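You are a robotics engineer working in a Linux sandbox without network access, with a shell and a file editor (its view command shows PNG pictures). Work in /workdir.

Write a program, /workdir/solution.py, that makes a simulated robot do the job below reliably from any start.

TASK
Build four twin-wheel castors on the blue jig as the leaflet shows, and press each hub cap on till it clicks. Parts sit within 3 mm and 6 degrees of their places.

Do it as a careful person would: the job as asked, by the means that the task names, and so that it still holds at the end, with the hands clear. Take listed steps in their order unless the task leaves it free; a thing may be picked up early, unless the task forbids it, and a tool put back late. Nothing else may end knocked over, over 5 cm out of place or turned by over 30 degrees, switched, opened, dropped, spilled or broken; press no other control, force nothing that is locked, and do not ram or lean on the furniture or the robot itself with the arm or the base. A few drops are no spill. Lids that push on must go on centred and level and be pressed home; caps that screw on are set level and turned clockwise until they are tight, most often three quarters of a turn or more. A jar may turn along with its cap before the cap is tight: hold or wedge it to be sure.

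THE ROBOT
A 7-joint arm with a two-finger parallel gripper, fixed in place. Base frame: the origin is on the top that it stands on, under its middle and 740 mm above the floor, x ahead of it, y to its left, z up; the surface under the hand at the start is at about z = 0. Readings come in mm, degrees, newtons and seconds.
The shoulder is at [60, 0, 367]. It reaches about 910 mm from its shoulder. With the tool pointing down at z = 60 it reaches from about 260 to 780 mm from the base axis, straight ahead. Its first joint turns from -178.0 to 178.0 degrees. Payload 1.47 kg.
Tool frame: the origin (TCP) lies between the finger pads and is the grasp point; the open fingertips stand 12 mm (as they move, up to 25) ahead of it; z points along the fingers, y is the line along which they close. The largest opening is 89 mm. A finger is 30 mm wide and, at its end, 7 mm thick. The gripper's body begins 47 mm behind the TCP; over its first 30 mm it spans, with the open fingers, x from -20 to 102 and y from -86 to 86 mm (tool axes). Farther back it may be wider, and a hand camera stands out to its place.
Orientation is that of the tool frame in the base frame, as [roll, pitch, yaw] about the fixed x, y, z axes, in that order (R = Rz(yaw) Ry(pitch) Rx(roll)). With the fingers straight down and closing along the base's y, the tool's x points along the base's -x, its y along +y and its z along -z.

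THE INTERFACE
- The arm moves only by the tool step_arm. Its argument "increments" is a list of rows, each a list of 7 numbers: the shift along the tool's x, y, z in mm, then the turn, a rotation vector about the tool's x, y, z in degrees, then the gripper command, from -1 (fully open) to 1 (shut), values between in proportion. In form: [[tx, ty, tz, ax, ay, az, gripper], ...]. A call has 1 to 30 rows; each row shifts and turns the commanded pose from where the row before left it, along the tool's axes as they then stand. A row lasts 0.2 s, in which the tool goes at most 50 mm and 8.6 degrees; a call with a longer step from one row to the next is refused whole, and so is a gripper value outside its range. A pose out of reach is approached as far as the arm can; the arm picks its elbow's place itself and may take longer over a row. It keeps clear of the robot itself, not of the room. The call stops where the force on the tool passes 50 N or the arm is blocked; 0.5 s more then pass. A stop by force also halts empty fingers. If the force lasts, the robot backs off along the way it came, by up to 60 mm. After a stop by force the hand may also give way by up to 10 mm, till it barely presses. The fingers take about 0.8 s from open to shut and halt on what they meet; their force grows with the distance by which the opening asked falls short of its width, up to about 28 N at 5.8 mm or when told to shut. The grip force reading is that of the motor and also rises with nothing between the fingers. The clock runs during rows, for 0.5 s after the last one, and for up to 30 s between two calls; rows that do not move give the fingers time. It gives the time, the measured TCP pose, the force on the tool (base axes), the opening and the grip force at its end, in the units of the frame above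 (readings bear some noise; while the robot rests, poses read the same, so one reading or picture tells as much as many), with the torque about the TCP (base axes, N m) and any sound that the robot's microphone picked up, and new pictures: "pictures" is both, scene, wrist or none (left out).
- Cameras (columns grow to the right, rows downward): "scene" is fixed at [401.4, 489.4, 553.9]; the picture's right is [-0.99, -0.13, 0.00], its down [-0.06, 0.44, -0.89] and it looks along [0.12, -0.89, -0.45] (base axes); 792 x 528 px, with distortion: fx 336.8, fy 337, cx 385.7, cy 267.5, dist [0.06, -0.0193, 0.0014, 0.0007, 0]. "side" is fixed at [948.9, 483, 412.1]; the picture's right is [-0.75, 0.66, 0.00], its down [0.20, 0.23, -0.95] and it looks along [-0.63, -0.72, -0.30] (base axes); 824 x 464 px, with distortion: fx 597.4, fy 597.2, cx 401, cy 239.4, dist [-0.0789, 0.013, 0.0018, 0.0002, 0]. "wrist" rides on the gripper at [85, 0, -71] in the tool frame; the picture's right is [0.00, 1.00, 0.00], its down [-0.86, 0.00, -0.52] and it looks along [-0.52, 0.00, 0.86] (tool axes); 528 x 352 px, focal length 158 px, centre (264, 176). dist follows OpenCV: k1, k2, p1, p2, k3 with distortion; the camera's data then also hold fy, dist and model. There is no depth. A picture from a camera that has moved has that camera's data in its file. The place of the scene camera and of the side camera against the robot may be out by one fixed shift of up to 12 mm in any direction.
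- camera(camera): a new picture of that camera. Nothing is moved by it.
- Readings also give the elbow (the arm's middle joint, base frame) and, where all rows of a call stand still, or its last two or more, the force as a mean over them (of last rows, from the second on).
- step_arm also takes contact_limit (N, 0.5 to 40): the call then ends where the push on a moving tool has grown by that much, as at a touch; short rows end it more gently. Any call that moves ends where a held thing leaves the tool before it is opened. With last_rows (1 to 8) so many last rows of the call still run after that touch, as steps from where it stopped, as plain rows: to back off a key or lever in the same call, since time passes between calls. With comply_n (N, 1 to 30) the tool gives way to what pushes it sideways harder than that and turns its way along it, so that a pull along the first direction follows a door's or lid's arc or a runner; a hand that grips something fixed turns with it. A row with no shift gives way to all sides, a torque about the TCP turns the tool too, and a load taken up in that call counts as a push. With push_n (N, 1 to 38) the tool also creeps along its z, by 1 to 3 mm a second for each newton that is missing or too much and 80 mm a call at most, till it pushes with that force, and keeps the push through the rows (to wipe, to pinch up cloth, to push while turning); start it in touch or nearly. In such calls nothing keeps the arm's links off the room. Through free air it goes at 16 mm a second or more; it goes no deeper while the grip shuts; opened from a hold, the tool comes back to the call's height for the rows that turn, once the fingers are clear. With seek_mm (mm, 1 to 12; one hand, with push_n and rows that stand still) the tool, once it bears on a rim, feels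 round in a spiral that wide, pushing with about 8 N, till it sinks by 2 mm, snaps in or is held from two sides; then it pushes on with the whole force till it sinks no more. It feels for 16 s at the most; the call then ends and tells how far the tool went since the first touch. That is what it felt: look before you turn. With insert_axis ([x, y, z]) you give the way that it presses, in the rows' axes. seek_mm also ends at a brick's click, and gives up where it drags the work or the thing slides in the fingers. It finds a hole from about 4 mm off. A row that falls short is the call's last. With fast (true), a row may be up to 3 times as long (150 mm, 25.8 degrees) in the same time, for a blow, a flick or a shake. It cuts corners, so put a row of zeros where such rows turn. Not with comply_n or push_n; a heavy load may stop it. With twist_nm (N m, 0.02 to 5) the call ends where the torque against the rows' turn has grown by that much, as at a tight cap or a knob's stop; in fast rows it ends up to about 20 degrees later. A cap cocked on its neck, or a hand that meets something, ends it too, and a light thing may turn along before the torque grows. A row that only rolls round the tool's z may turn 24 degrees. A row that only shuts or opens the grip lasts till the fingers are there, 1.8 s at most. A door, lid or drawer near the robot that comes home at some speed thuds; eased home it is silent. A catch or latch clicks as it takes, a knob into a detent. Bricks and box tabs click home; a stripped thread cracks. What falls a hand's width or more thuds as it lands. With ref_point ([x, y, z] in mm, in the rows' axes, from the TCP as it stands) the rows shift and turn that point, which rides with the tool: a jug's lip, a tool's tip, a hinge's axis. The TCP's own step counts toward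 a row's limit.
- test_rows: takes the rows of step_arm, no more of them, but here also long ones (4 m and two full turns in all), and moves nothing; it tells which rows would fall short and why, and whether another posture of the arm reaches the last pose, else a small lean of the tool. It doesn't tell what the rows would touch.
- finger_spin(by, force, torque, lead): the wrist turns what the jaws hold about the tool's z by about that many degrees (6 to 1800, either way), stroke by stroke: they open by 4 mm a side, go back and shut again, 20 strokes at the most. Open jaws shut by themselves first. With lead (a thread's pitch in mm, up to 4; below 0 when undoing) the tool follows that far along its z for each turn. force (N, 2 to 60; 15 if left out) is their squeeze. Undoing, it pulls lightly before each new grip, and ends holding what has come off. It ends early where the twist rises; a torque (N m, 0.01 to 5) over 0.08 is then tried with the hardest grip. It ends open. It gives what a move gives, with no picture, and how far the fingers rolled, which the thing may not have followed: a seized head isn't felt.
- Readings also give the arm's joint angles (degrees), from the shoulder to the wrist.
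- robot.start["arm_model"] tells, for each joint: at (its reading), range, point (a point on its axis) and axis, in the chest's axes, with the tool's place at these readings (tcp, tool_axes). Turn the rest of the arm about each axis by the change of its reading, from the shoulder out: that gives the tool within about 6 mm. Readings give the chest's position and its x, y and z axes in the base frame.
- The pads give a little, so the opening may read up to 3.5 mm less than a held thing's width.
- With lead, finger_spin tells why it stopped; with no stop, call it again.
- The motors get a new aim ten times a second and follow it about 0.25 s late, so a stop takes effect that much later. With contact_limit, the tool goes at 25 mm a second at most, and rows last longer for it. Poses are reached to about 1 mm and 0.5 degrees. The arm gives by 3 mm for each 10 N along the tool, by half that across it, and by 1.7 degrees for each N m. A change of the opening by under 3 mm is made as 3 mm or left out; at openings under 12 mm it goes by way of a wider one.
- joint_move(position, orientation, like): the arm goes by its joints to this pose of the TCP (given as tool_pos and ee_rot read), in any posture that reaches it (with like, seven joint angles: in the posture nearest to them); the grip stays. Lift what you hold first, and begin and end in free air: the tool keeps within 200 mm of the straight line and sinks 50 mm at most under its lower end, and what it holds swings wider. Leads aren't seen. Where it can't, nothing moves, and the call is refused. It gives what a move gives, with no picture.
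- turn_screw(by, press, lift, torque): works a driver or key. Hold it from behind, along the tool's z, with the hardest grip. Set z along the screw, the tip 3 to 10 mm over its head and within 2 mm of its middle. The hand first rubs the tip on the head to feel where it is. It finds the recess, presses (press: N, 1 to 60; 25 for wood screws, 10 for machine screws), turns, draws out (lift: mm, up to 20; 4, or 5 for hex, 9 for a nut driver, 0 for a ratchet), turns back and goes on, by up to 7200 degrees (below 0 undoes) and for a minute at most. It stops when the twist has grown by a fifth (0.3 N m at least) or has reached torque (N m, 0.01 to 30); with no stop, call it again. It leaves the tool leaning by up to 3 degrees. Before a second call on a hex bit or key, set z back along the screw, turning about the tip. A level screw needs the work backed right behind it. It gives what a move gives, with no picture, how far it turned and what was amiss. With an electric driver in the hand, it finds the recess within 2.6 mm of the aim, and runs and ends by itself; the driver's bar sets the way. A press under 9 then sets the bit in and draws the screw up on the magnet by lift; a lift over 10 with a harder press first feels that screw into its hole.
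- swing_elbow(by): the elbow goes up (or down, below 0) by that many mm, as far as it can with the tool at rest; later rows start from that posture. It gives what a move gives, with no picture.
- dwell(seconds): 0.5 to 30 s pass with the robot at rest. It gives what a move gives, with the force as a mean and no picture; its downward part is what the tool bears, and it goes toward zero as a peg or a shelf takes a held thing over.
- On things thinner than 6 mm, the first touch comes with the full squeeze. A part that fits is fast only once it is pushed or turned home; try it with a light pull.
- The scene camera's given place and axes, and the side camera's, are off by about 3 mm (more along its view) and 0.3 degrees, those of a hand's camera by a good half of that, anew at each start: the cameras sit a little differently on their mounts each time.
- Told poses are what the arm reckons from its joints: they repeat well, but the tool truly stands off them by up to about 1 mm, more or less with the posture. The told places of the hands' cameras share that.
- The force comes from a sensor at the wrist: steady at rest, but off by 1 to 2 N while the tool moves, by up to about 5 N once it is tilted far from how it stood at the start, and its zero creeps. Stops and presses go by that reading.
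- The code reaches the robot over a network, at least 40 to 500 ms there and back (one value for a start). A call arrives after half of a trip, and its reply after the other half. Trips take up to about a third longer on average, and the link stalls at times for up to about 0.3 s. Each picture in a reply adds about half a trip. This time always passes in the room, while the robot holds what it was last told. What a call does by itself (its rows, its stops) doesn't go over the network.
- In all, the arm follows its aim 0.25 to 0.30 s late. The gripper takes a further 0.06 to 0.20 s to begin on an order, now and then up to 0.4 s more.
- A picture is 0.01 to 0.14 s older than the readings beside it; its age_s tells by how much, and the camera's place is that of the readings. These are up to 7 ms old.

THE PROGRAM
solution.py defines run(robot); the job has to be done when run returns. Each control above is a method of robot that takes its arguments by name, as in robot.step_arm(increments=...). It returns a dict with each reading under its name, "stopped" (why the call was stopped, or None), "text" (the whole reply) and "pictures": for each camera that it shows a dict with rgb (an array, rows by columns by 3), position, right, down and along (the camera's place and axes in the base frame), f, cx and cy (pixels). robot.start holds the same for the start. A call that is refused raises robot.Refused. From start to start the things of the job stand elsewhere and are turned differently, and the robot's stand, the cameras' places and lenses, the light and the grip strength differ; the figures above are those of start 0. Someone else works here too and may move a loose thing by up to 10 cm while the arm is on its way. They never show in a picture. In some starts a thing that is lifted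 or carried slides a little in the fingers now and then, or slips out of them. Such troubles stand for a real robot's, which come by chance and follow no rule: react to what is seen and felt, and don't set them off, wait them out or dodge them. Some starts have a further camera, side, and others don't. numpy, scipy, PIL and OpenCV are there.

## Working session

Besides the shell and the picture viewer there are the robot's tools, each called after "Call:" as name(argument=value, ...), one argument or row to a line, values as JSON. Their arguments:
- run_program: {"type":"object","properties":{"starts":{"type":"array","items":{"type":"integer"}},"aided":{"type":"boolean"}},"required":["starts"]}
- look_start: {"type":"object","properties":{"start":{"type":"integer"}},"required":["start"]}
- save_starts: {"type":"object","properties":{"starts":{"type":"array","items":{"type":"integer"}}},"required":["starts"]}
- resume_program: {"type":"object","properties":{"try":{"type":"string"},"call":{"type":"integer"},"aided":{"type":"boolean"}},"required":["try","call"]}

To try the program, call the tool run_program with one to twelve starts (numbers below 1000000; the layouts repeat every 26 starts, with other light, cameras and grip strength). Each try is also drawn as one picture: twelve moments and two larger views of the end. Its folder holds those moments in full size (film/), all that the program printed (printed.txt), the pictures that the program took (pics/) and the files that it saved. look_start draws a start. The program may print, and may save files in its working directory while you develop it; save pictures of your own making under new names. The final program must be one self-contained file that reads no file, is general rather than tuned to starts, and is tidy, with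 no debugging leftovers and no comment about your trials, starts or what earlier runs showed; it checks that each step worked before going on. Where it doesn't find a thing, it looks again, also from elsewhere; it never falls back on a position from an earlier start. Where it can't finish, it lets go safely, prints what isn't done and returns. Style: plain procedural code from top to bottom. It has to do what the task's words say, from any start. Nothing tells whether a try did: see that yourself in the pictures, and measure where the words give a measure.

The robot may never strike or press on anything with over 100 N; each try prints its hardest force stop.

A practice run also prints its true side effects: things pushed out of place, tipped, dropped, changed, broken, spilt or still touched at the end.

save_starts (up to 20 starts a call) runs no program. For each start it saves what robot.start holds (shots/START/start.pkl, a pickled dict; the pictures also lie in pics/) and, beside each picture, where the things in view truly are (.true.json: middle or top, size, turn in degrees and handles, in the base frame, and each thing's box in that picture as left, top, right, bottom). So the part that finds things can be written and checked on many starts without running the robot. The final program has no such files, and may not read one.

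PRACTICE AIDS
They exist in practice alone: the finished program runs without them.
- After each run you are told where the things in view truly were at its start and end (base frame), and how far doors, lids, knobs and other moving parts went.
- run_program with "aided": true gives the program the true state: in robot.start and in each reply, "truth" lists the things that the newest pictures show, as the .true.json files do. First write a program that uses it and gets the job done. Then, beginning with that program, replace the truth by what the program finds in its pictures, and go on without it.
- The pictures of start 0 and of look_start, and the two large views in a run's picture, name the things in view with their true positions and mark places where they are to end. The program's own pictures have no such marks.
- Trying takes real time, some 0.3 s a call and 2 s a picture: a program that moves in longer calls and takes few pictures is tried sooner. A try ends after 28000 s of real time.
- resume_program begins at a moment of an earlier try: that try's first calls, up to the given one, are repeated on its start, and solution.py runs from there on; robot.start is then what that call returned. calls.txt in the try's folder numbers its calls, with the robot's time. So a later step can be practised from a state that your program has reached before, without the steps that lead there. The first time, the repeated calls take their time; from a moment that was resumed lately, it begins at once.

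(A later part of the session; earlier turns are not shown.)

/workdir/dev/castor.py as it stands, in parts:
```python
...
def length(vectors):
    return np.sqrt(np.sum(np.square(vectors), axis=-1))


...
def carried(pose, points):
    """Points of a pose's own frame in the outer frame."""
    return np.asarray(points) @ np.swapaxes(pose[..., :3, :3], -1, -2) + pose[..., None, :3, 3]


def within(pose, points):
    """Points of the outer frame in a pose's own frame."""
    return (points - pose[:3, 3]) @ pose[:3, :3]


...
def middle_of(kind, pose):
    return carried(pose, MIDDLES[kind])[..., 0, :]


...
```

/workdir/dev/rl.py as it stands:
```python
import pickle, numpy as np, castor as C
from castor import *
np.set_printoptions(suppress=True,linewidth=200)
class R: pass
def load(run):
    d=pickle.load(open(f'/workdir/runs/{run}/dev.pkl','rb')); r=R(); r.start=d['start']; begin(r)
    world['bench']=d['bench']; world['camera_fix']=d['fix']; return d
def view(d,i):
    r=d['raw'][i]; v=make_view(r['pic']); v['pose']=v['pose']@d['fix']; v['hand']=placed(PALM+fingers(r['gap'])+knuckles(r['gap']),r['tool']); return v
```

```bash
cd /workdir/runs; grep -v "check\|align\|neighbour\|feel\|pocket\|tap\|seated" 033_start58/log.txt | sed -n '/DROPPED wheel/,$p' | cut -c1-175 | grep -v "insp cap\|STOCK lacking \[0, 0, 0, 0\]" | head -120
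```

```text
 807.0 v73 DROPPED wheel [-113. -224.   58.] on wheel [ -94. -237.    9.]
 810.3 v73 TROUBLE RuntimeError('test drop wheel') 
1035.1 v100 PLAN 1 wheel [264. 207.   9.] cost 36.6 [-0.  0. 20.] [10. -3. 20.] 45
1044.6 v101 track wheel 0.77 [ 0.6  1.1 -0. ] [ 0. -0.  0.] | true-est [0.8, 1.3, 0.3]
1052.9 v101 grip wheel 48.7 27.6 [ 0.4 -0.2  1.1]
1060.4 v102 held wheel [0.74 0.75] [ 0.1 -0.8 -0. ] [ 0.6 -0.9 -0.3] [-0.   0.1 -0. ] [-0.  -0.1 -0. ]  | true-est [0.2, 0.6, -0.2]
1071.0 v102 thread wheel [ 1.3 -0.2  1.8] [-0.1 -0.1  0.2] False 
1074.7 v103 PLAN 2 wheel [ 264. -266.    9.] cost 19.1 [-7. -0. -0.] [ 1. -0. -0.] -60
1082.4 v104 track wheel 0.81 [ 0.8 -0.9 -0. ] [0. 0. 0.] | true-est [0.1, -0.2, 0.3]
1091.5 v104 grip wheel 50.5 28.2 [ 0.2  0.6 -0.2]
1100.3 v105 held wheel [0.71 0.71] [-0.3 -0.4 -0. ] [ 0.2 -0.4 -0.4] [0. 0. 0.] [ 0.  -0.3  0. ]  | true-est [0.2, 0.2, 0.0]
1111.2 v105 thread wheel [0.4 0.2 2. ] [-0.3  0.   0.3] False 
1114.9 v106 PLAN 3 wheel [144. 244.   9.] cost 20.5 [4. 0. 0.] [-19.  -0.   0.] 75
1126.5 v107 track wheel 0.82 [-0.1  0.9 -0. ] [-0.  0.  0.] | true-est [1.1, 1.4, 0.3]
1134.4 v107 grip wheel 49.6 27.1 [-0.6  0.  -0.1]
1143.8 v107 DROPPED wheel [ 44. 135.  60.] on body [ 66. 155.   9.]
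1147.2 v107 TROUBLE RuntimeError('test drop wheel') 
1393.4 v137 insp wheel 0.44 -> wheel 0.44 tilt 0.0 [-121. -217.   17.]
1393.4 v137 PLAN 3 wheel [316. 103.   9.] cost 19.2 [23.  0. -0.] [-19.  -0.   0.] 45
1414.1 v138 track wheel 0.37 [-2.9 -6.   0. ] [0. 0. 0.] | true-est [-6.4, 0.6, 11.3]
1414.1 v138 TROUBLE RuntimeError('the wheel is no longer where it was') 
1666.0 v168 insp wheel 0.47 -> body 0.52 tilt 0.0 [-120. -219.   18.]
1695.6 v171 insp wheel 0.45 -> body 0.26 tilt 0.0 [ 67. -46.  18.]
1729.2 v174 insp wheel 0.32 -> wheel 0.26 tilt 90.0 [ 44. -86.  50.]
1763.2 v177 insp wheel 0.27 -> wheel 0.24 tilt 90.0 [-34. -84.  49.]
1791.1 v180 insp wheel 0.2 -> wheel 0.8 tilt 0.0 [-46.  46.  33.]
1908.7 v194 insp wheel 0.26 -> body 0.26 tilt 0.0 [ 66. -47.  18.]
1937.6 v197 insp wheel 0.24 -> body 0.17 tilt 25.0 [-64.  77.  23.]
1937.6 v197 STOCK lacking [0, 1, 0, 0] fix [-0.4  1.9  2. ]
1937.6 v197 PLAN 3 wheel [316. 102.   9.] cost 24.5 [-157.    0.   -0.] [-19.  -0.   0.] 225
1962.3 v198 track wheel 0.59 [ 0.9 -0.5  0. ] [ 0. -0. -0.] | true-est [0.9, -1.2, 11.2]
1971.0 v198 grip wheel 49.6 27.4 [-0.5 -0.2  0.4]
1982.9 v199 held wheel [0.27 0.31] [-0.3 -0.3  0. ] [ 0.5 -0.4  0.2] [ 0.  -0.7  0. ] [ 0.  -3.4  0. ]  | true-est [0.5, 0.5, 9.9]
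1991.6 v199 thread wheel [ 1.5 -0.3 38.4] [ 0.3 -0.1  1.6] True 
1995.8 v200 held wheel [0.25 0.26] [ 0.5 -0.   0. ] [ 3.1 -0.2 -2.2] [ 0.  -0.1 -0. ] [  0.  -22.1   0. ]  | true-est [1.1, -0.1, 10.8]
2004.2 v200 thread wheel [ 0.1 -0.1 38.5] [ 0.4 -0.2  1.2] True 
2008.4 v201 held wheel [0.28 0.32] [ 0.2 -0.   0. ] [ 0.4 -0.   0.5] [-0.  -0.6 -0. ] [-0.  -2.4 -0. ]  | true-est [-0.1, 0.4, 10.4]
2017.2 v201 thread wheel [ 3.3 -0.1 37.7] [ 0.2 -0.3  1.1] True 
2021.4 v202 held wheel [0.29 0.33] [-0.2 -0.1  0. ] [ 0.5 -0.1  0.5] [ 0.  -0.8  0. ] [-0.  -3.6  0. ]  | true-est [0.1, 0.7, 11.0]
2029.9 v202 thread wheel [-0.   2.  38.6] [ 0.5 -0.4  1.4] True 
2034.1 v203 held wheel [0.28 0.24] [ 1. -0.  0.] [ 3.2  0.1 -3. ] [-0.  -0.1 -0. ] [  0. -21.  -0.]  | true-est [0.4, 0.2, 10.9]
2041.2 v203 thread wheel [-2.2  0.2 47.5] [0.1 0.1 1.3] True 
2045.2 v204 held wheel [0.31 0.34] [-0.2 -0.   0. ] [ 0.1 -0.1  0.3] [ 0.  -0.3  0. ] [-0.  -1.7 -0. ]  | true-est [-0.0, 0.1, 10.5]
2053.9 v204 thread wheel [ 1.1 -1.4 38.1] [0.6 0.1 2.2] True 
2055.9 v204 TROUBLE RuntimeError('the wheel did not go onto the pin') 
2073.8 v204 down [ 0.4 -0.  -1. ]
2325.3 v234 insp wheel 0.49 -> body 0.56 tilt 0.0 [-120. -218.   18.]
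2358.3 v237 insp wheel 0.22 -> wheel 0.29 tilt 86.0 [ 42. -87.  50.]
2396.2 v240 insp wheel 0.21 -> wheel 0.31 tilt 0.0 [-44. -60.  17.]
2431.6 v243 insp wheel 0.21 -> body 0.25 tilt 0.0 [ 66. -47.  18.]
2518.1 v254 PLAN 3 wheel [311. 322.   9.] cost 19.1 [-7. -0. -0.] [-19.  -0.   0.] 45
2548.3 v255 track wheel 0.78 [ 0.8  1.3 -0. ] [ 0. -0.  0.] | true-est [0.8, 1.1, 0.3]
2556.7 v255 grip wheel 49.9 27.8 [ 0.1 -0.2  0.5]
2564.2 v256 held wheel [0.75 0.76] [-0.  -0.5  0. ] [ 0.7 -0.4 -0.6] [ 0.1 -0.1  0. ] [ 0.1 -0.6  0. ]  | true-est [0.5, 0.1, 0.0]
2575.2 v256 thread wheel [0.3 0.2 1.4] [0.  0.1 0. ] False 
2578.7 v257 PLAN 0 body [ 365. -178.    9.] cost 34.4 [ 75. -19.   5.] [ 4. -1. 20.] 160
2586.7 v258 track body 0.75 [ 0.6  0.4 -0. ] [0. 0. 0.] | true-est [0.8, 1.9, 0.0]
2595.1 v258 grip body 45.5 27.5 [-0.3  0.1  0.3]
2602.0 v259 held body [0.54 0.56] [0.4 0.2 0. ] [ 1.1  0.2 -0.5] [-0.1 -0.2 -2.5] [-0.1 -0.5 -2.5]  | true-est [0.9, 1.6, -0.6]
2611.9 v259 thread body [ 0.6 -0.   0.8] [0.  0.  1.2] True 
2615.4 v260 PLAN 1 body [345. 125.   9.] cost 37.3 [137. -14. -15.] [-26.   9.  18.] 160
2627.6 v261 track body 0.7 [-1.  -0.1 -0. ] [-0.  -0.   0.4] | true-est [3.0, 0.5, 0.0]
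2636.1 v261 grip body 45.5 28.2 [0.  0.2 0.6]
2655.5 v261 DROPPED body [-111. -245.   64.] on wheel [ -94. -237.    9.]
2658.8 v261 TROUBLE RuntimeError('test drop body') 
2909.0 v291 insp body 0.44 -> body 0.4 tilt 0.0 [ -97. -274.   18.]
2970.1 v302 PLAN 1 body [345. 213.   9.] cost 36.6 [123. -17. -11.] [-26.   9.  18.] 160
2989.6 v303 track body 0.71 [-0.8 -0.1 -0. ] [-0.  -0.   0.7] | true-est [2.8, 0.5, 0.0]
2998.0 v303 grip body 45.5 27.4 [0.1 0.2 0.4]
3008.4 v304 held body [0.52 0.53] [ 0.8  0.1 -0. ] [ 1.2  0.  -0.2] [-0.  -0.   0.3] [-0.  -0.1  0.3]  | true-est [1.0, 1.4, -0.2]
3018.7 v304 thread body [ 1.3 -0.5  0.5] [-0.5  0.1  1.6] True 
3022.2 v305 PLAN 2 body [ 345. -272.    9.] cost 16.6 [23.  0. -0.] [-4. -0. -0.] -20
3031.3 v306 track body 0.64 [ 1.3 -0.7  0. ] [-0.   0.   0.7] | true-est [-0.6, 0.3, -0.0]
3039.7 v306 grip body 45.2 27.2 [ 0.4  0.3 -0.1]
3047.1 v307 held body [0.51 0.51] [-0.3 -0.1  0. ] [-0.2 -0.1 -0.1] [0.  0.3 0.3] [0.  0.2 0.2]  | true-est [0.5, 0.2, -0.8]
3057.6 v307 thread body [0.7 0.2 0.4] [ 0.2 -0.1  1.5] True 
3061.0 v308 STAGE wheel [ 185. -266.    9.] 0 cost 22.1 [-10.  -0.  -0.] [ 319. -230.    9.] 0 [-3. -0.  0.]
3073.0 v309 track wheel 0.64 [ 0.5 -1.1 -0. ] [-0.  0.  0.] | true-est [0.7, -0.1, 0.3]
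3081.6 v309 grip wheel 48.7 28.3 [-0.1  0.   0.7]
3100.2 v309 DROPPED wheel [-87. 440.  53.] on wheel [-80. 463.   0.]
3103.6 v309 TROUBLE RuntimeError('test drop wheel') 
3339.2 v339 insp wheel 0.45 -> wheel 0.72 tilt 0.0 [-80. 464.   8.]
3339.2 v339 PLAN 3 body [ 181. -299.    9.] cost 17.0 [47. -0.  0.] [-24.  -0.   0.] -20
3357.9 v340 track body 0.66 [ 0.7 -0.3  0. ] [-0.   0.   0.6] | true-est [-0.7, -0.3, 0.0]
3365.9 v340 grip body 45.2 28.2 [-0.1 -0.3 -0.4]
3376.6 v341 held body [0.54 0.54] [-0.1 -0.2  0. ] [-0.1 -0.2 -0. ] [0.  0.1 0.4] [0.  0.1 0.4]  | true-est [0.2, -0.3, -0.6]
3386.8 v341 thread body [ 0.7 -0.6  0.7] [ 1.9 -0.1  1.1] True 
3416.3 v345 PLAN 0 wheel [ 125. -239.    5.] cost 23.9 [75.  3. -1.] [ 9. -1. 10.] -1
3428.2 v346 track wheel 0.81 [0.1 0.2 0. ] [0.  0.4 0. ] | true-est [-0.5, 0.5, 0.5]
3436.5 v346 grip wheel 49.9 27.3 [-0.1 -0.2  0.2]
3446.7 v347 held wheel [0.77 0.77] [-0.3 -0.5  0. ] [-0.  -0.5 -0.2] [ 0.   0.2 -0. ] [ 0.  0. -0.]  | true-est [-0.1, 0.7, -0.0]
3455.2 v347 thread wheel [ 0.4 -0.2  1.1] [-0.2  0.1  0.2] False 
3480.8 v351 PLAN 1 wheel [208. 397.   0.] cost 37.2 [21. -7. 19.] [-6.  2. 20.] 90
3490.9 v352 track wheel 0.32 [1.5 1.5 0. ] [-0. -0. -0.] | true-est [2.4, -2.8, 9.2]
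3490.9 v352 TROUBLE RuntimeError('the wheel is no longer where it was') 
3711.6 v379 insp wheel 0.58 -> wheel 0.51 tilt 0.0 [-73. 425.   8.]
3761.7 v385 insp wheel 0.38 -> wheel 0.74 tilt 0.0 [-80. 464.   8.]
3788.6 v388 PLAN 1 wheel [206. 395.   0.] cost 37.6 [ 51. -16.  13.] [-6.  2. 20.] 120
3798.5 v389 track wheel 0.29 [ 1.5 -1.  -0. ] [0. 0. 0.] | true-est [-2.0, 0.4, 9.3]
3798.5 v389 TROUBLE RuntimeError('the wheel is no longer where it was') 
4045.7 v419 PLAN 1 wheel [210. 396.   0.] cost 40.5 [ 35.  12. -16.] [128.  16.  12.] 105
4059.0 v420 track wheel 0.59 [-2.8 -6.1  0. ] [ 0. -0.  0.] | true-est [-5.4, 1.6, 9.2]
4059.0 v420 PLAN 1 wheel [207. 390.   0.] cost 40.5 [ 35.  12. -16.] [128.  16.  12.] 105
4063.9 v421 track wheel 0.61 [ 1.2 -0.2 -0. ] [ 0. -0. -0.] | true-est [-5.9, 0.5, 9.2]
4072.4 v421 grip wheel 51.3 27.7 [ 0.  -0.4  0.4]
4078.2 v421 DROPPED wheel [-49. 452.  44.] on wheel [-80. 463.   0.]
4081.7 v421 TROUBLE RuntimeError('test drop wheel') 
4304.2 v448 insp wheel 0.48 -> wheel 0.55 tilt 0.0 [-50. 478.   8.]
4354.4 v454 PLAN 1 wheel [188. 435.  -0.] cost 37.2 [-29.  10.  17.] [-6.  2. 20.] 45
4364.8 v455 track wheel 0.51 [ 1.1  1.7 -0. ] [-0. -0. -0.] | true-est [1.2, 1.3, 0.3]
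4373.2 v455 grip wheel 49.6 27.4 [-0.2 -0.4  3.1]
4384.3 v456 held wheel [0.74 0.74] [ 0.1 -1.   0. ] [ 0.6 -1.  -0.3] [ 0.  -0.1 -0. ] [ 0.  -0.3 -0. ]  | true-est [0.3, 0.3, -0.4]
4393.2 v456 thread wheel [ 0.7 -0.3  2. ] [0.2 0.1 0.2] False 
4421.2 v460 PLAN 2 wheel [229. 449.   0.] cost 19.5 [6. 0. 0.] [-14.  -0.  -0.] 75
4433.7 v461 track wheel 0.47 [ 6.6  3.1 -0. ] [-0. -0.  0.] | true-est [-2.3, 8.1, 0.3]
4433.7 v461 TROUBLE RuntimeError('the wheel is no longer where it was') 
4679.3 v491 PLAN 2 wheel [243. 451.  -0.] cost 19.5 [-23.   0.  -0.] [-14.  -0.  -0.] 45
4692.7 v492 track wheel 0.79 [0.4 1.6 0. ] [-0.  0.  0.] | true-est [0.3, 1.1, 0.3]
4700.5 v492 grip wheel 50.5 27.3 [-0.1 -0.4  0.4]
4704.1 v492 TROUBLE RuntimeError('the arm stopped early (stopped in row 2: the held thing left the tool; the commanded pose is now the measured one)') 
```

```bash
cd /workdir/dev && ls -la ../runs/03[123]*/dev.pkl | awk '{print $5,$9}' | head -20; cat > t_sc.py <<'EOF'
from rl import *
import glob,collections
S=collections.defaultdict(list); cases=[]
for f in sorted(glob.glob('/workdir/runs/03[123]*/dev.pkl')):
    run=f.split('/')[-2]; d=pickle.load(open(f,'rb'))
    for n,loose in d['stocks']:
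        T=[x for r in d['raw'][max(0,n-30):n][::-1] for x in (r.get('truth') or [])]
        for p in loose:
            if p['kind'] not in('wheel','body'): continue
            m=middle_of(p['kind'],p['pose']); c=carried(p['pose'],(15.1,-0.7,9))[0] if p['kind']=='body' else m
            nm={'wheel':'orange wheel','body':'castor body'}[p['kind']]
            e=min((np.array(x['centre'])-c for x in T if x['name']==nm),key=length,default=np.full(3,99))
            bad=length(e)>5
            S[p['kind'],bad,bool(p.get('sure'))].append(round(p['score'],2))
            if bad: print(run,n,p['kind'],within(d['bench'],m).round(),round(p['score'],2),p['sure'],e.round())
for k,v in sorted(S.items()): print(k,len(v),np.percentile(v,[0,2,5,10,50,100]).round(2))
EOF
OMP_NUM_THREADS=1 python t_sc.py
```

```text
66930883 ../runs/031_start45/dev.pkl
82629273 ../runs/031_start46/dev.pkl
89359569 ../runs/031_start50/dev.pkl
71417417 ../runs/031_start51/dev.pkl
100571393 ../runs/031_start57/dev.pkl
164485973 ../runs/032_start55/dev.pkl
133652511 ../runs/032_start63/dev.pkl
190837293 ../runs/032_start64/dev.pkl
149888216 ../runs/032_start68/dev.pkl
148740189 ../runs/033_start52/dev.pkl
300148715 ../runs/033_start58/dev.pkl
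230656616 ../runs/033_start59/dev.pkl
033_start58 101 wheel [-123. -217.   17.] 0.5 True [ 2. -1. 11.]
033_start58 138 wheel [ 37. 132.  17.] 0.54 True [ 2. -2. 11.]
033_start58 138 wheel [-121. -217.   17.] 0.44 False [-0. -2. 11.]
033_start58 198 wheel [ 36. 131.  17.] 0.53 True [ 2. -1. 11.]
033_start58 255 wheel [-123. -217.   17.] 0.55 True [ 2. -1. 11.]
033_start58 303 body [ -97. -275.   18.] 0.53 True [ 3. -2.  8.]
033_start58 340 wheel [-71. 426.   8.] 0.59 True [-1. -1.  9.]
033_start58 386 wheel [-73. 425.   8.] 0.51 True [1. 1. 9.]
033_start58 417 wheel [-70. 426.   8.] 0.63 True [-3. -0.  9.]
033_start58 452 wheel [-50. 478.   8.] 0.55 False [ 0. -2.  8.]
033_start59 147 wheel [ 36. 183.  17.] 0.58 True [-0. -1. 10.]
033_start59 288 wheel [-240.  302.    8.] 0.63 True [-1.  1.  9.]
033_start59 356 wheel [29. 70. 49.] 0.31 False [4. 7. 2.]
('body', np.False_, False) 9 [0.4  0.43 0.48 0.57 0.63 0.71]
('body', np.False_, True) 164 [0.55 0.61 0.65 0.67 0.72 0.78]
('body', np.True_, True) 1 [0.53 0.53 0.53 0.53 0.53 0.53]
('wheel', np.False_, True) 350 [0.5  0.61 0.75 0.78 0.8  0.84]
('wheel', np.True_, False) 3 [0.31 0.32 0.32 0.34 0.44 0.55]
('wheel', np.True_, True) 9 [0.5  0.5  0.5  0.51 0.55 0.63]
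```

```bash
cd /workdir/dev && ls -la && wc -l p*.py && cat final.sh mk.sh
```

```text
total 504
drwxr-xr-x 5 agent agent  4096 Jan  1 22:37 .
drwxr-xr-x 7 agent agent  4096 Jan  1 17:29 ..
drwxr-xr-x 2 agent agent  4096 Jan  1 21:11 __pycache__
drwxr-xr-x 3 agent agent  4096 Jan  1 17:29 bak
-rw-r--r-- 1 agent agent 80124 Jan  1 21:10 castor.py
-rw-r--r-- 1 agent agent   402 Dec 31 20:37 data.py
-rw-r--r-- 1 agent agent  3954 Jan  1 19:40 devrun.py
-rw-r--r-- 1 agent agent   155 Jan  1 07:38 ed.py
-rw-r--r-- 1 agent agent 76810 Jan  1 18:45 final.py
-rwxr-xr-x 1 agent agent   383 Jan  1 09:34 final.sh
-rw-r--r-- 1 agent agent  2658 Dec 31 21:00 fit_centres.py
-rw-r--r-- 1 agent agent  1493 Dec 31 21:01 fit_dims.py
-rw-r--r-- 1 agent agent  1698 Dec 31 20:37 fit_jig.py
-rw-r--r-- 1 agent agent  2028 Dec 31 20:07 geo.py
-rw-r--r-- 1 agent agent   775 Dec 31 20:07 kin0.py
-rw-r--r-- 1 agent agent  3537 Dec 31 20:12 lib0.py
-rwxr-xr-x 1 agent agent    55 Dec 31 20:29 mk.sh
-rw-r--r-- 1 agent agent  1441 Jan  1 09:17 mkscenes.py
-rw-r--r-- 1 agent agent   918 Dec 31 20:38 mosaic.py
-rw-r--r-- 1 agent agent   842 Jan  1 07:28 mosaic2.py
-rw-r--r-- 1 agent agent  9586 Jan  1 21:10 p1_geometry.py
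-rw-r--r-- 1 agent agent  9957 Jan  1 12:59 p2_motion.py
-rw-r--r-- 1 agent agent 15606 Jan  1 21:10 p3_vision.py
-rw-r--r-- 1 agent agent 14091 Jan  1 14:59 p4_parts.py
-rw-r--r-- 1 agent agent  9270 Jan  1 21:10 p5_grasp.py
-rw-r--r-- 1 agent agent 21614 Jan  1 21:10 p6_work.py
-rw-r--r-- 1 agent agent   935 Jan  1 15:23 resume.py
-rw-r--r-- 1 agent agent   474 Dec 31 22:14 rl.py
drwxr-xr-x 2 agent agent  4096 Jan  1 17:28 scenes
-rw-r--r-- 1 agent agent   657 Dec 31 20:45 show.py
-rw-r--r-- 1 agent agent  1265 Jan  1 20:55 stress.py
-rw-r--r-- 1 agent agent  1478 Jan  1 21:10 stress2.py
-rw-r--r-- 1 agent agent   283 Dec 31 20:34 sv.py
-rw-r--r-- 1 agent agent   850 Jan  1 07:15 t_b.py
-rw-r--r-- 1 agent agent  1345 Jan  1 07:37 t_c.py
-rw-r--r-- 1 agent agent   890 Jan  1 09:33 t_c2.py
-rw-r--r-- 1 agent agent  1398 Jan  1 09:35 t_c3.py
-rw-r--r-- 1 agent agent   970 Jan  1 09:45 t_c4.py
-rw-r--r-- 1 agent agent   588 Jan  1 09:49 t_c5.py
-rw-r--r-- 1 agent agent   699 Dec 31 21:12 t_dev.py
-rw-r--r-- 1 agent agent  3016 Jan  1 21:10 t_dry.py
-rw-r--r-- 1 agent agent  1177 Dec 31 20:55 t_find.py
-rw-r--r-- 1 agent agent  1495 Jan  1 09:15 t_grey.py
-rw-r--r-- 1 agent agent  1056 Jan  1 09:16 t_insp.py
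-rw-r--r-- 1 agent agent   864 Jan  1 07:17 t_lying.py
-rw-r--r-- 1 agent agent  2691 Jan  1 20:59 t_mc.py
-rw-r--r-- 1 agent agent   633 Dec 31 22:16 t_plain.py
-rw-r--r-- 1 agent agent   652 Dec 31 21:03 t_plan.py
-rw-r--r-- 1 agent agent  1230 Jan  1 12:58 t_r.py
-rw-r--r-- 1 agent agent   636 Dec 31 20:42 t_rod.py
-rw-r--r-- 1 agent agent   815 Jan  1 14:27 t_rod2.py
-rw-r--r-- 1 agent agent  1073 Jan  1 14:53 t_rod3.py
-rw-r--r-- 1 agent agent  1749 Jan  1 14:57 t_rod4.py
-rw-r--r-- 1 agent agent  1182 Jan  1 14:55 t_rod5.py
-rw-r--r-- 1 agent agent   459 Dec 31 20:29 t_rough.py
-rw-r--r-- 1 agent agent   995 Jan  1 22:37 t_sc.py
-rw-r--r-- 1 agent agent   535 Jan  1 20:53 t_see.py
-rw-r--r-- 1 agent agent   804 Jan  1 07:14 t_show.py
-rw-r--r-- 1 agent agent   861 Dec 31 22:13 t_slide.py
-rw-r--r-- 1 agent agent   635 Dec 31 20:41 t_spots.py
-rw-r--r-- 1 agent agent   547 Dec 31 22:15 t_stack.py
-rw-r--r-- 1 agent agent   672 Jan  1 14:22 t_stuck.py
-rw-r--r-- 1 agent agent   407 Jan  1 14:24 t_stuck2.py
-rw-r--r-- 1 agent agent  1486 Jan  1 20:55 t_stuck3.py
-rw-r--r-- 1 agent agent   900 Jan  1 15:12 t_stuck4.py
-rw-r--r-- 1 agent agent  1160 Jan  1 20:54 t_stuck5.py
-rw-r--r-- 1 agent agent   925 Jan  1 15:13 t_tmp.py
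-rw-r--r-- 1 agent agent  1114 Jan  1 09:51 t_w6.py
-rw-r--r-- 1 agent agent   991 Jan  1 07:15 t_yaw.py
-rw-r--r-- 1 agent agent   757 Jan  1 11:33 t_yaw2.py
-rw-r--r-- 1 agent agent   700 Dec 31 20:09 tile.py
-rw-r--r-- 1 agent agent    92 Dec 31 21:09 wrapper.py
  231 p1_geometry.py
  222 p2_motion.py
  289 p3_vision.py
  272 p4_parts.py
  180 p5_grasp.py
  426 p6_work.py
 1620 total
#!/bin/bash
cd /workdir/dev
cat p[0-9]_*.py | grep -v '#D$' | python3 -c "import sys; s=sys.stdin.read().rstrip()+'\n'; open('/workdir/dev/final.py','w').write(s)"
python3 -m pyflakes final.py 2>/dev/null | head
python3 -c "import ast;ast.parse(open('/workdir/dev/final.py').read())"
awk 'length>120{print FILENAME": "FNR": "length}' final.py
grep -n 'note(' final.py
wc -l final.py
#!/bin/sh
cd /workdir/dev; cat p[0-9]_*.py > castor.py
```

```bash
cd /workdir/dev && cat p4_parts.py
```

```text
# ---------------------------------------------------------------- finding the parts

def floor_at(points, margin=0):
    """Height of the table, the board or the jig under points; board and jig count as wider by the margin."""
    offset = np.abs(within(world["bench"], points)[..., :2]) - margin
    return np.select([(offset < JIG_HALF).all(axis=-1), (offset < BOARD_HALF).all(axis=-1)], [JIG_TOP, BOARD_TOP], 0.0)


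def settled(kind, pose):
    """The pose let down until the part touches what is under it."""
    points = carried(pose, skin(SHAPES[kind], 3))
    return raised(pose, np.max(floor_at(points) - points[:, 2]))


def middle_of(kind, pose):
    return carried(pose, MIDDLES[kind])[..., 0, :]


def blockers_round(spot, but=None):
    """What may hide a spot from the camera."""
    near = [part for part in known_parts(but) if length(part["pose"][:3, 3] - spot) < 130]
    return STAND + floors()[1:] + furniture() + solids_of(near)


def sharpness(view, points):
    """How finely a view shows level things at points; 0 where it does not show them."""
    flat = points.reshape(-1, 3)
    eye = view["pose"][:3, 3]
    seen = in_picture(view, project(view, flat), 8) & ~hidden_by(view["hand"] + STAND + furniture(), eye, flat)
    return (seen * 200 ** 2 * unit(eye - flat)[:, 2] ** 2 / length(eye - flat) ** 2).reshape(points.shape[:-1])


def best_views(views, spot, count=4):
    merits = np.array([sharpness(view, spot + 12 * circle(1, 1)).mean() for view in views])
    return [views[index] for index in np.argsort(-merits)[:count] if merits[index] > max(0.08, 0.25 * merits.max())]


def edge_map(views):
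    """Spots on a level grid over the bench, with the edge field and the warmth of colour that the views agree on."""
    step = 1.5
    across, along = np.meshgrid(np.arange(-440, 260, step), np.arange(-570, 570, step))
    spots = carried(world["bench"], np.dstack([across, along, np.full_like(along, 14)]))
    total, weights = 0, 0.01
    for view in views:
        weight = cv2.erode(sharpness(view, spots[::4, ::4]), np.ones((3, 3)))
        weight = cv2.resize(weight, along.shape[::-1])[..., None]
        light = np.log(cv2.GaussianBlur(sample(view["image"], project(view, spots)), (0, 0), 0.7) + 15)
        layers = np.dstack([edge_field(light), light[..., 0] - light[..., 2]])
        total, weights = total + weight ** 2 * layers, weights + weight ** 2
    return spots, (total / weights).astype(np.float32), step


def likely_spots(views):
    """For small discs, large discs and short rods: where the views seem to show one, the likeliest first."""
    spots, field, step = edge_map(views)
    x, y = np.meshgrid(*[np.arange(-40, 41) * step] * 2)
    radius, angle = np.hypot(x, y), np.arctan2(y, x)

    def response(mask, direction):
        kernels = (mask * np.cos(2 * direction), mask * np.sin(2 * direction))
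        return sum(cv2.filter2D(field[..., index], -1, kernels[index] / mask.sum()) for index in (0, 1))

    def disc(inner, outer):
        sectors = [response((radius > inner) & (radius < outer) & (np.cos(2 * (angle - turn)) > 0.5), angle)
                   for turn in np.radians([0, 45, 90, 135])]
        return (np.min(sectors, axis=0) + np.mean(sectors, axis=0)) / 2

    def rod(turn):
        along, across = x * np.cos(turn) + y * np.sin(turn), y * np.cos(turn) - x * np.sin(turn)
        middle, *ends = (response((np.abs(along - shift) < half) & (np.abs(across) < wide), turn + np.pi / 2)
                         for shift, half, wide in ((0, 24, 7), (-51, 9, 24), (51, 9, 24)))
        strips = [(np.abs(along) < 26) & (np.abs(across - shift) < 3) for shift in (0, -11, 11)]
        core, *flanks = (cv2.filter2D(field[..., 2], -1, strip / strip.sum()) for strip in strips)
        ridge = np.abs(core - np.clip(core, np.min(flanks, axis=0), np.max(flanks, axis=0)))
        return np.maximum(middle - 3 * np.maximum(np.max(ends, axis=0), 0), 0) + 3 * ridge

    found = {}
    rods = np.max([rod(turn) for turn in np.radians(np.arange(0, 180, 15))], axis=0)
    for name, score, least in (("small", disc(8, 14), 0.13), ("large", disc(19, 27), 0.2), ("rod", rods, 0.15)):
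        peaks = (score == cv2.dilate(score, np.ones((21, 21)))) & (score > least)
        found[name] = spots[peaks][np.argsort(-score[peaks])]
    return found


def resting_poses(kind, spot, attitude):
    """Groups of poses in which a part may rest with its middle over a spot: upright, lying or overturned."""
    radius = SHAPES[kind][0]["half"][0]
    centred = frame(np.negative(MIDDLES[kind]))
    if attitude == "lying":
        turns = about("z", np.arange(0, 360, 10)) @ about("y", PIN_LYING if kind == "pin" else 90)
        return [np.array([settled(kind, frame(spot) @ turn @ centred) for turn in turns])]
    turns = about("z", np.arange(0, 360, 45 if kind == "body" else 360)) @ about("x", 180 * (attitude == "overturned"))
    ring = circle(radius + 4, 3)
    floors = floor_at(spot + ring * (radius + 4))
    groups = [frame((*spot[:2], floor + MIDDLES[kind][2])) @ turns @ centred for floor in np.unique(floors)]
    if len(groups) > 1 and kind != "pin":
        axes = about("z", (-30, 0, 30))[:, :3, :3] @ np.cross(unit(floors @ ring), (0, 0, 1))
        for tilt in (30, 42, 54) if kind == "cap" else (13, 20):
            poses = (frame(spot, tilt * axes)[:, None] @ turns @ centred).reshape(-1, 4, 4)
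            lowest = carried(poses, skin(SHAPES[kind], 3))[..., 2].min(axis=1)
            groups.append(frame(np.outer(floors.min() - lowest, (0, 0, 1))) @ poses)
    return groups


def is_flat(pose):
    return abs(pose[2, 2]) > 0.99999


def can_rest(kind, pose):
    """Whether a part would stay in a pose, neither sunk in what is under it nor hanging over it."""
    if not is_flat(pose):
        return abs(settled(kind, pose)[2, 3] - pose[2, 3]) < 3.5 and 7 < tilt_of(pose) < 173
    middle, ring = middle_of(kind, pose), circle(30, 3)
    underside = middle[2] - MIDDLES[kind][2]
    return all(abs(floor_at(middle + ring * radius).max() - underside) < 1
               for radius in (3, SHAPES[kind][0]["half"][0] - 3.5))


def refit(kind, pose, views, blockers):
    """A resting part's pose, fitted closely: a flat one stays flat on its floor."""
    if is_flat(pose):
        return refine(kind, pose, views, blockers, (4, 4, 0, 0, 0, 10 * (kind == "body")))
    return refine(kind, pose, views, blockers, (4, 4, 0.3, 0.3, 0.3, 10) if kind == "pin" else (4, 4, 2, 8, 8, 10))


def light_at(view, pose, radii, level):
    """The logarithm of a view's brightness on circles round a part's bore."""
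    points = carried(pose, np.vstack([radius * circle(radius, 1) for radius in radii]) + (0, 0, level))
    return np.log(sample(view["image"], project(view, points)).mean(axis=1) + 15)


def has_plain_top(pose, views):
    """Whether the views show an even face, with neither bore nor pin, where the top of a cap would be."""
    return np.median([light_at(view, pose, (0.5, 2, 4, 6, 8), CAP_HEIGHT).std() for view in views]) < 0.09


def is_right_way_up(pose, views):
    """Whether the faces of a cap that the views see are as its pose says: a dark bore below and none on top."""
    votes = 0
    for view in views:
        facing = unit(within(pose, view["pose"][:3, 3]) - MIDDLES["cap"])[2]
        level = CAP_HEIGHT * (facing > 0)
        if abs(facing) > 0.4 and sharpness(view, carried(pose, 8 * circle(1, 1) + (0, 0, level))).min() > 0:
            middle, ring = (light_at(view, pose, [radius], level).mean() for radius in (1.5, 7.5))
            votes += 1 if (ring - middle > 0.2) == (facing < 0) else -1
    return votes >= 0


def warmth_at(view, points):
    """How much redder than blue a view is at those of some points that it shows."""
    pixels = project(view, points)
    light = np.log(sample(view["image"], pixels) + 10)
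    shown = in_picture(view, pixels) & ~hidden_by(view["hand"] + STAND, view["pose"][:3, 3], points)
    return light[shown, 0] - light[shown, 2]


def colour_match(kind, pose, views):
    """From 0 to 1, whether a cap at a pose is grey as it should be, not wooden or blue. Other parts pass."""
    if kind != "cap":
        return 1
    beside_jig = np.outer((-1, 1), range(100, 361, 20)).ravel()
    board = carried(world["bench"], grid(range(-130, 131, 20), beside_jig, [BOARD_TOP]))
    rings = [radius * circle(radius, 2) + (0, 0, z) for radius, z in grid((3, 6, 8.5), (3, 6, 9))]
    core = carried(pose, np.vstack(rings))
    shades = [warmth_at(view, core) - np.median(wood) for view in views if len(wood := warmth_at(view, board))]
    shades = np.concatenate(shades + [[-0.4]])
    return min(1, np.mean((shades > -0.58) & (shades < -0.17)) / 0.8) ** 2


def part_at(spot, kinds, attitudes, views):
    """The part that best explains what the views show at a spot, with a score and whether it is beyond doubt."""
    views, blockers = best_views(views, spot), blockers_round(spot)
    fits = []
    for kind, attitude in itertools.product(kinds, attitudes):
        for poses in resting_poses(kind, spot, attitude) if attitude in ATTITUDES[kind] else []:
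            pose = refit(kind, best_match(kind, poses, views, blockers, level_shifts(8, 2))[1], views, blockers)
            if kind == "body":
                turned = pose @ about("z", np.arange(0, 360, 4))
                pose = refit(kind, best_match(kind, turned, views, blockers)[1], views, blockers)
            if kind == "cap" and not is_right_way_up(pose, views):
                pose = refit(kind, pose @ frame((0, 0, CAP_HEIGHT), (180, 0, 0)), views, blockers)
            belief = (1 if is_flat(pose) else 0.93) * (1 if can_rest(kind, pose) else 0.6)
            belief *= (0.93 if tilt_of(pose) > 120 else 1) * colour_match(kind, pose, views)
            belief *= 0.5 if kind == "cap" and not is_right_way_up(pose, views) else 1
            total, count = agreement(kind, pose, views, blockers)
            chance = 0.1 if list(kinds) == ["cap"] else 0.25
            fits.append(((total[0] - chance * count) * belief, kind, pose))
    evidence, kind, pose = max(fits, key=lambda fit: fit[0])
    rival = max([fit[0] for fit in fits if fit[1] != kind], default=0)
    score = match(kind, pose, views, blockers) * colour_match(kind, pose, views)
    plain = is_flat(pose) and pose[2, 2] > 0 and score > 0.5 or kind == "wheel" and score > 0.6
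    plain = plain and (kind != "cap" or has_plain_top(pose, views))
    return {"kind": kind, "pose": pose, "score": score, "sure": plain and rival < 0.85 * evidence}


def is_free(spot):
    """Whether a spot is neither in a known part or the furniture nor in a pocket."""
    solids = STAND + furniture() + solids_of(known_parts())
    pockets = carried(world["bench"], POCKETS)
    return distance_to(solids, spot[None])[0] > 5 and length((pockets - spot)[:, :2]).min() > 12


def lacking(kind):
    return len(POCKETS) * STEPS.count(kind) - sum(part["kind"] == kind for part in known_parts())


def is_wanted(part):
    return lacking(part["kind"]) > 0 and is_free(middle_of(part["kind"], part["pose"]))


def best_first(parts):
    return sorted(parts, key=lambda part: -part["score"])


def find_parts(views):
    """Notes the lacking parts that the views show clearly and returns those that they only hint at."""
    spots, doubts = likely_spots(views), []
    for shape, kinds, attitudes in (("large", ("wheel", "body"), ("upright", "overturned")),
                                    ("small", ("cap", "pin"), ("upright",)), ("rod", ("pin", "wheel"), ("lying",))):
        if not any(lacking(kind) for kind in kinds):
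            continue
        kinds = [kind for kind in kinds if lacking(kind) or shape != "rod"]
        free = [spot for spot in spots[shape] if is_free(spot)][:7 if shape == "rod" else 14]
        for part in best_first([part_at(spot, kinds, attitudes, views) for spot in free]):
            if part["sure"] and is_wanted(part):
                world["loose"].append(part)
            elif part["score"] > (0.12 if part["kind"] == "cap" else 0.2):
                doubts.append(part)
    return doubts


def views_round(spot, needed=True):
    """Close views of a spot from three sides."""
    views = [view for side in (-120, 0, 120) for view in look_at(spot, 170, side)]
    if needed and not views:
        raise RuntimeError("a place cannot be looked at")
    return views


def inspected(doubt):
    """What lies at a doubtful part's place, judged from close by."""
    spot = middle_of(doubt["kind"], doubt["pose"])
    views = views_round(spot, needed=False)
    if not views:
        return dict(doubt, score=0)
    if doubt["kind"] == "pin" and tilt_of(doubt["pose"]) > 45:
        return part_at(spot, ["pin"], ["lying"], views)
    if doubt["kind"] in ("wheel", "body"):
        return part_at(spot, ["wheel", "body"], ["upright", "lying", "overturned"], views)
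    part = part_at(spot, ["cap", "pin"], ["upright"], views)
    return part if part["kind"] == "pin" else part_at(spot, ["cap"], ATTITUDES["cap"], views)


def take_stock(views, setbacks):
    """Finds the loose parts anew: on and near the board and, if some are lacking, farther out on the table."""
    world["loose"], faint = [], []
    for rows, ends in (((-150, 60), 400), ((-290, -40), 520)):
        if any(lacking(kind) for kind in GRIPS):
            views = views + survey_views(rows, ends - 30 * (setbacks % 3))
            limit = len(faint) + 6
            for doubt in best_first(find_parts(views)):
                spot = middle_of(doubt["kind"], doubt["pose"])
                if len(faint) < limit and is_wanted(doubt) and distance_to(solids_of(faint), spot[None])[0] > 0:
                    part = inspected(doubt)
                    (world["loose"] if part["score"] > 0.4 and is_wanted(part) else faint).append(part)
    for part in faint:
        part["score"] -= 0.03 * sum(length((failed - part["pose"])[:3, 3]) < 50 for failed in world["failed"])
    for part in best_first(faint):
        if part["score"] > (0.17 if part["kind"] == "cap" else 0.28) and is_wanted(part):
            world["loose"].append(part)
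```

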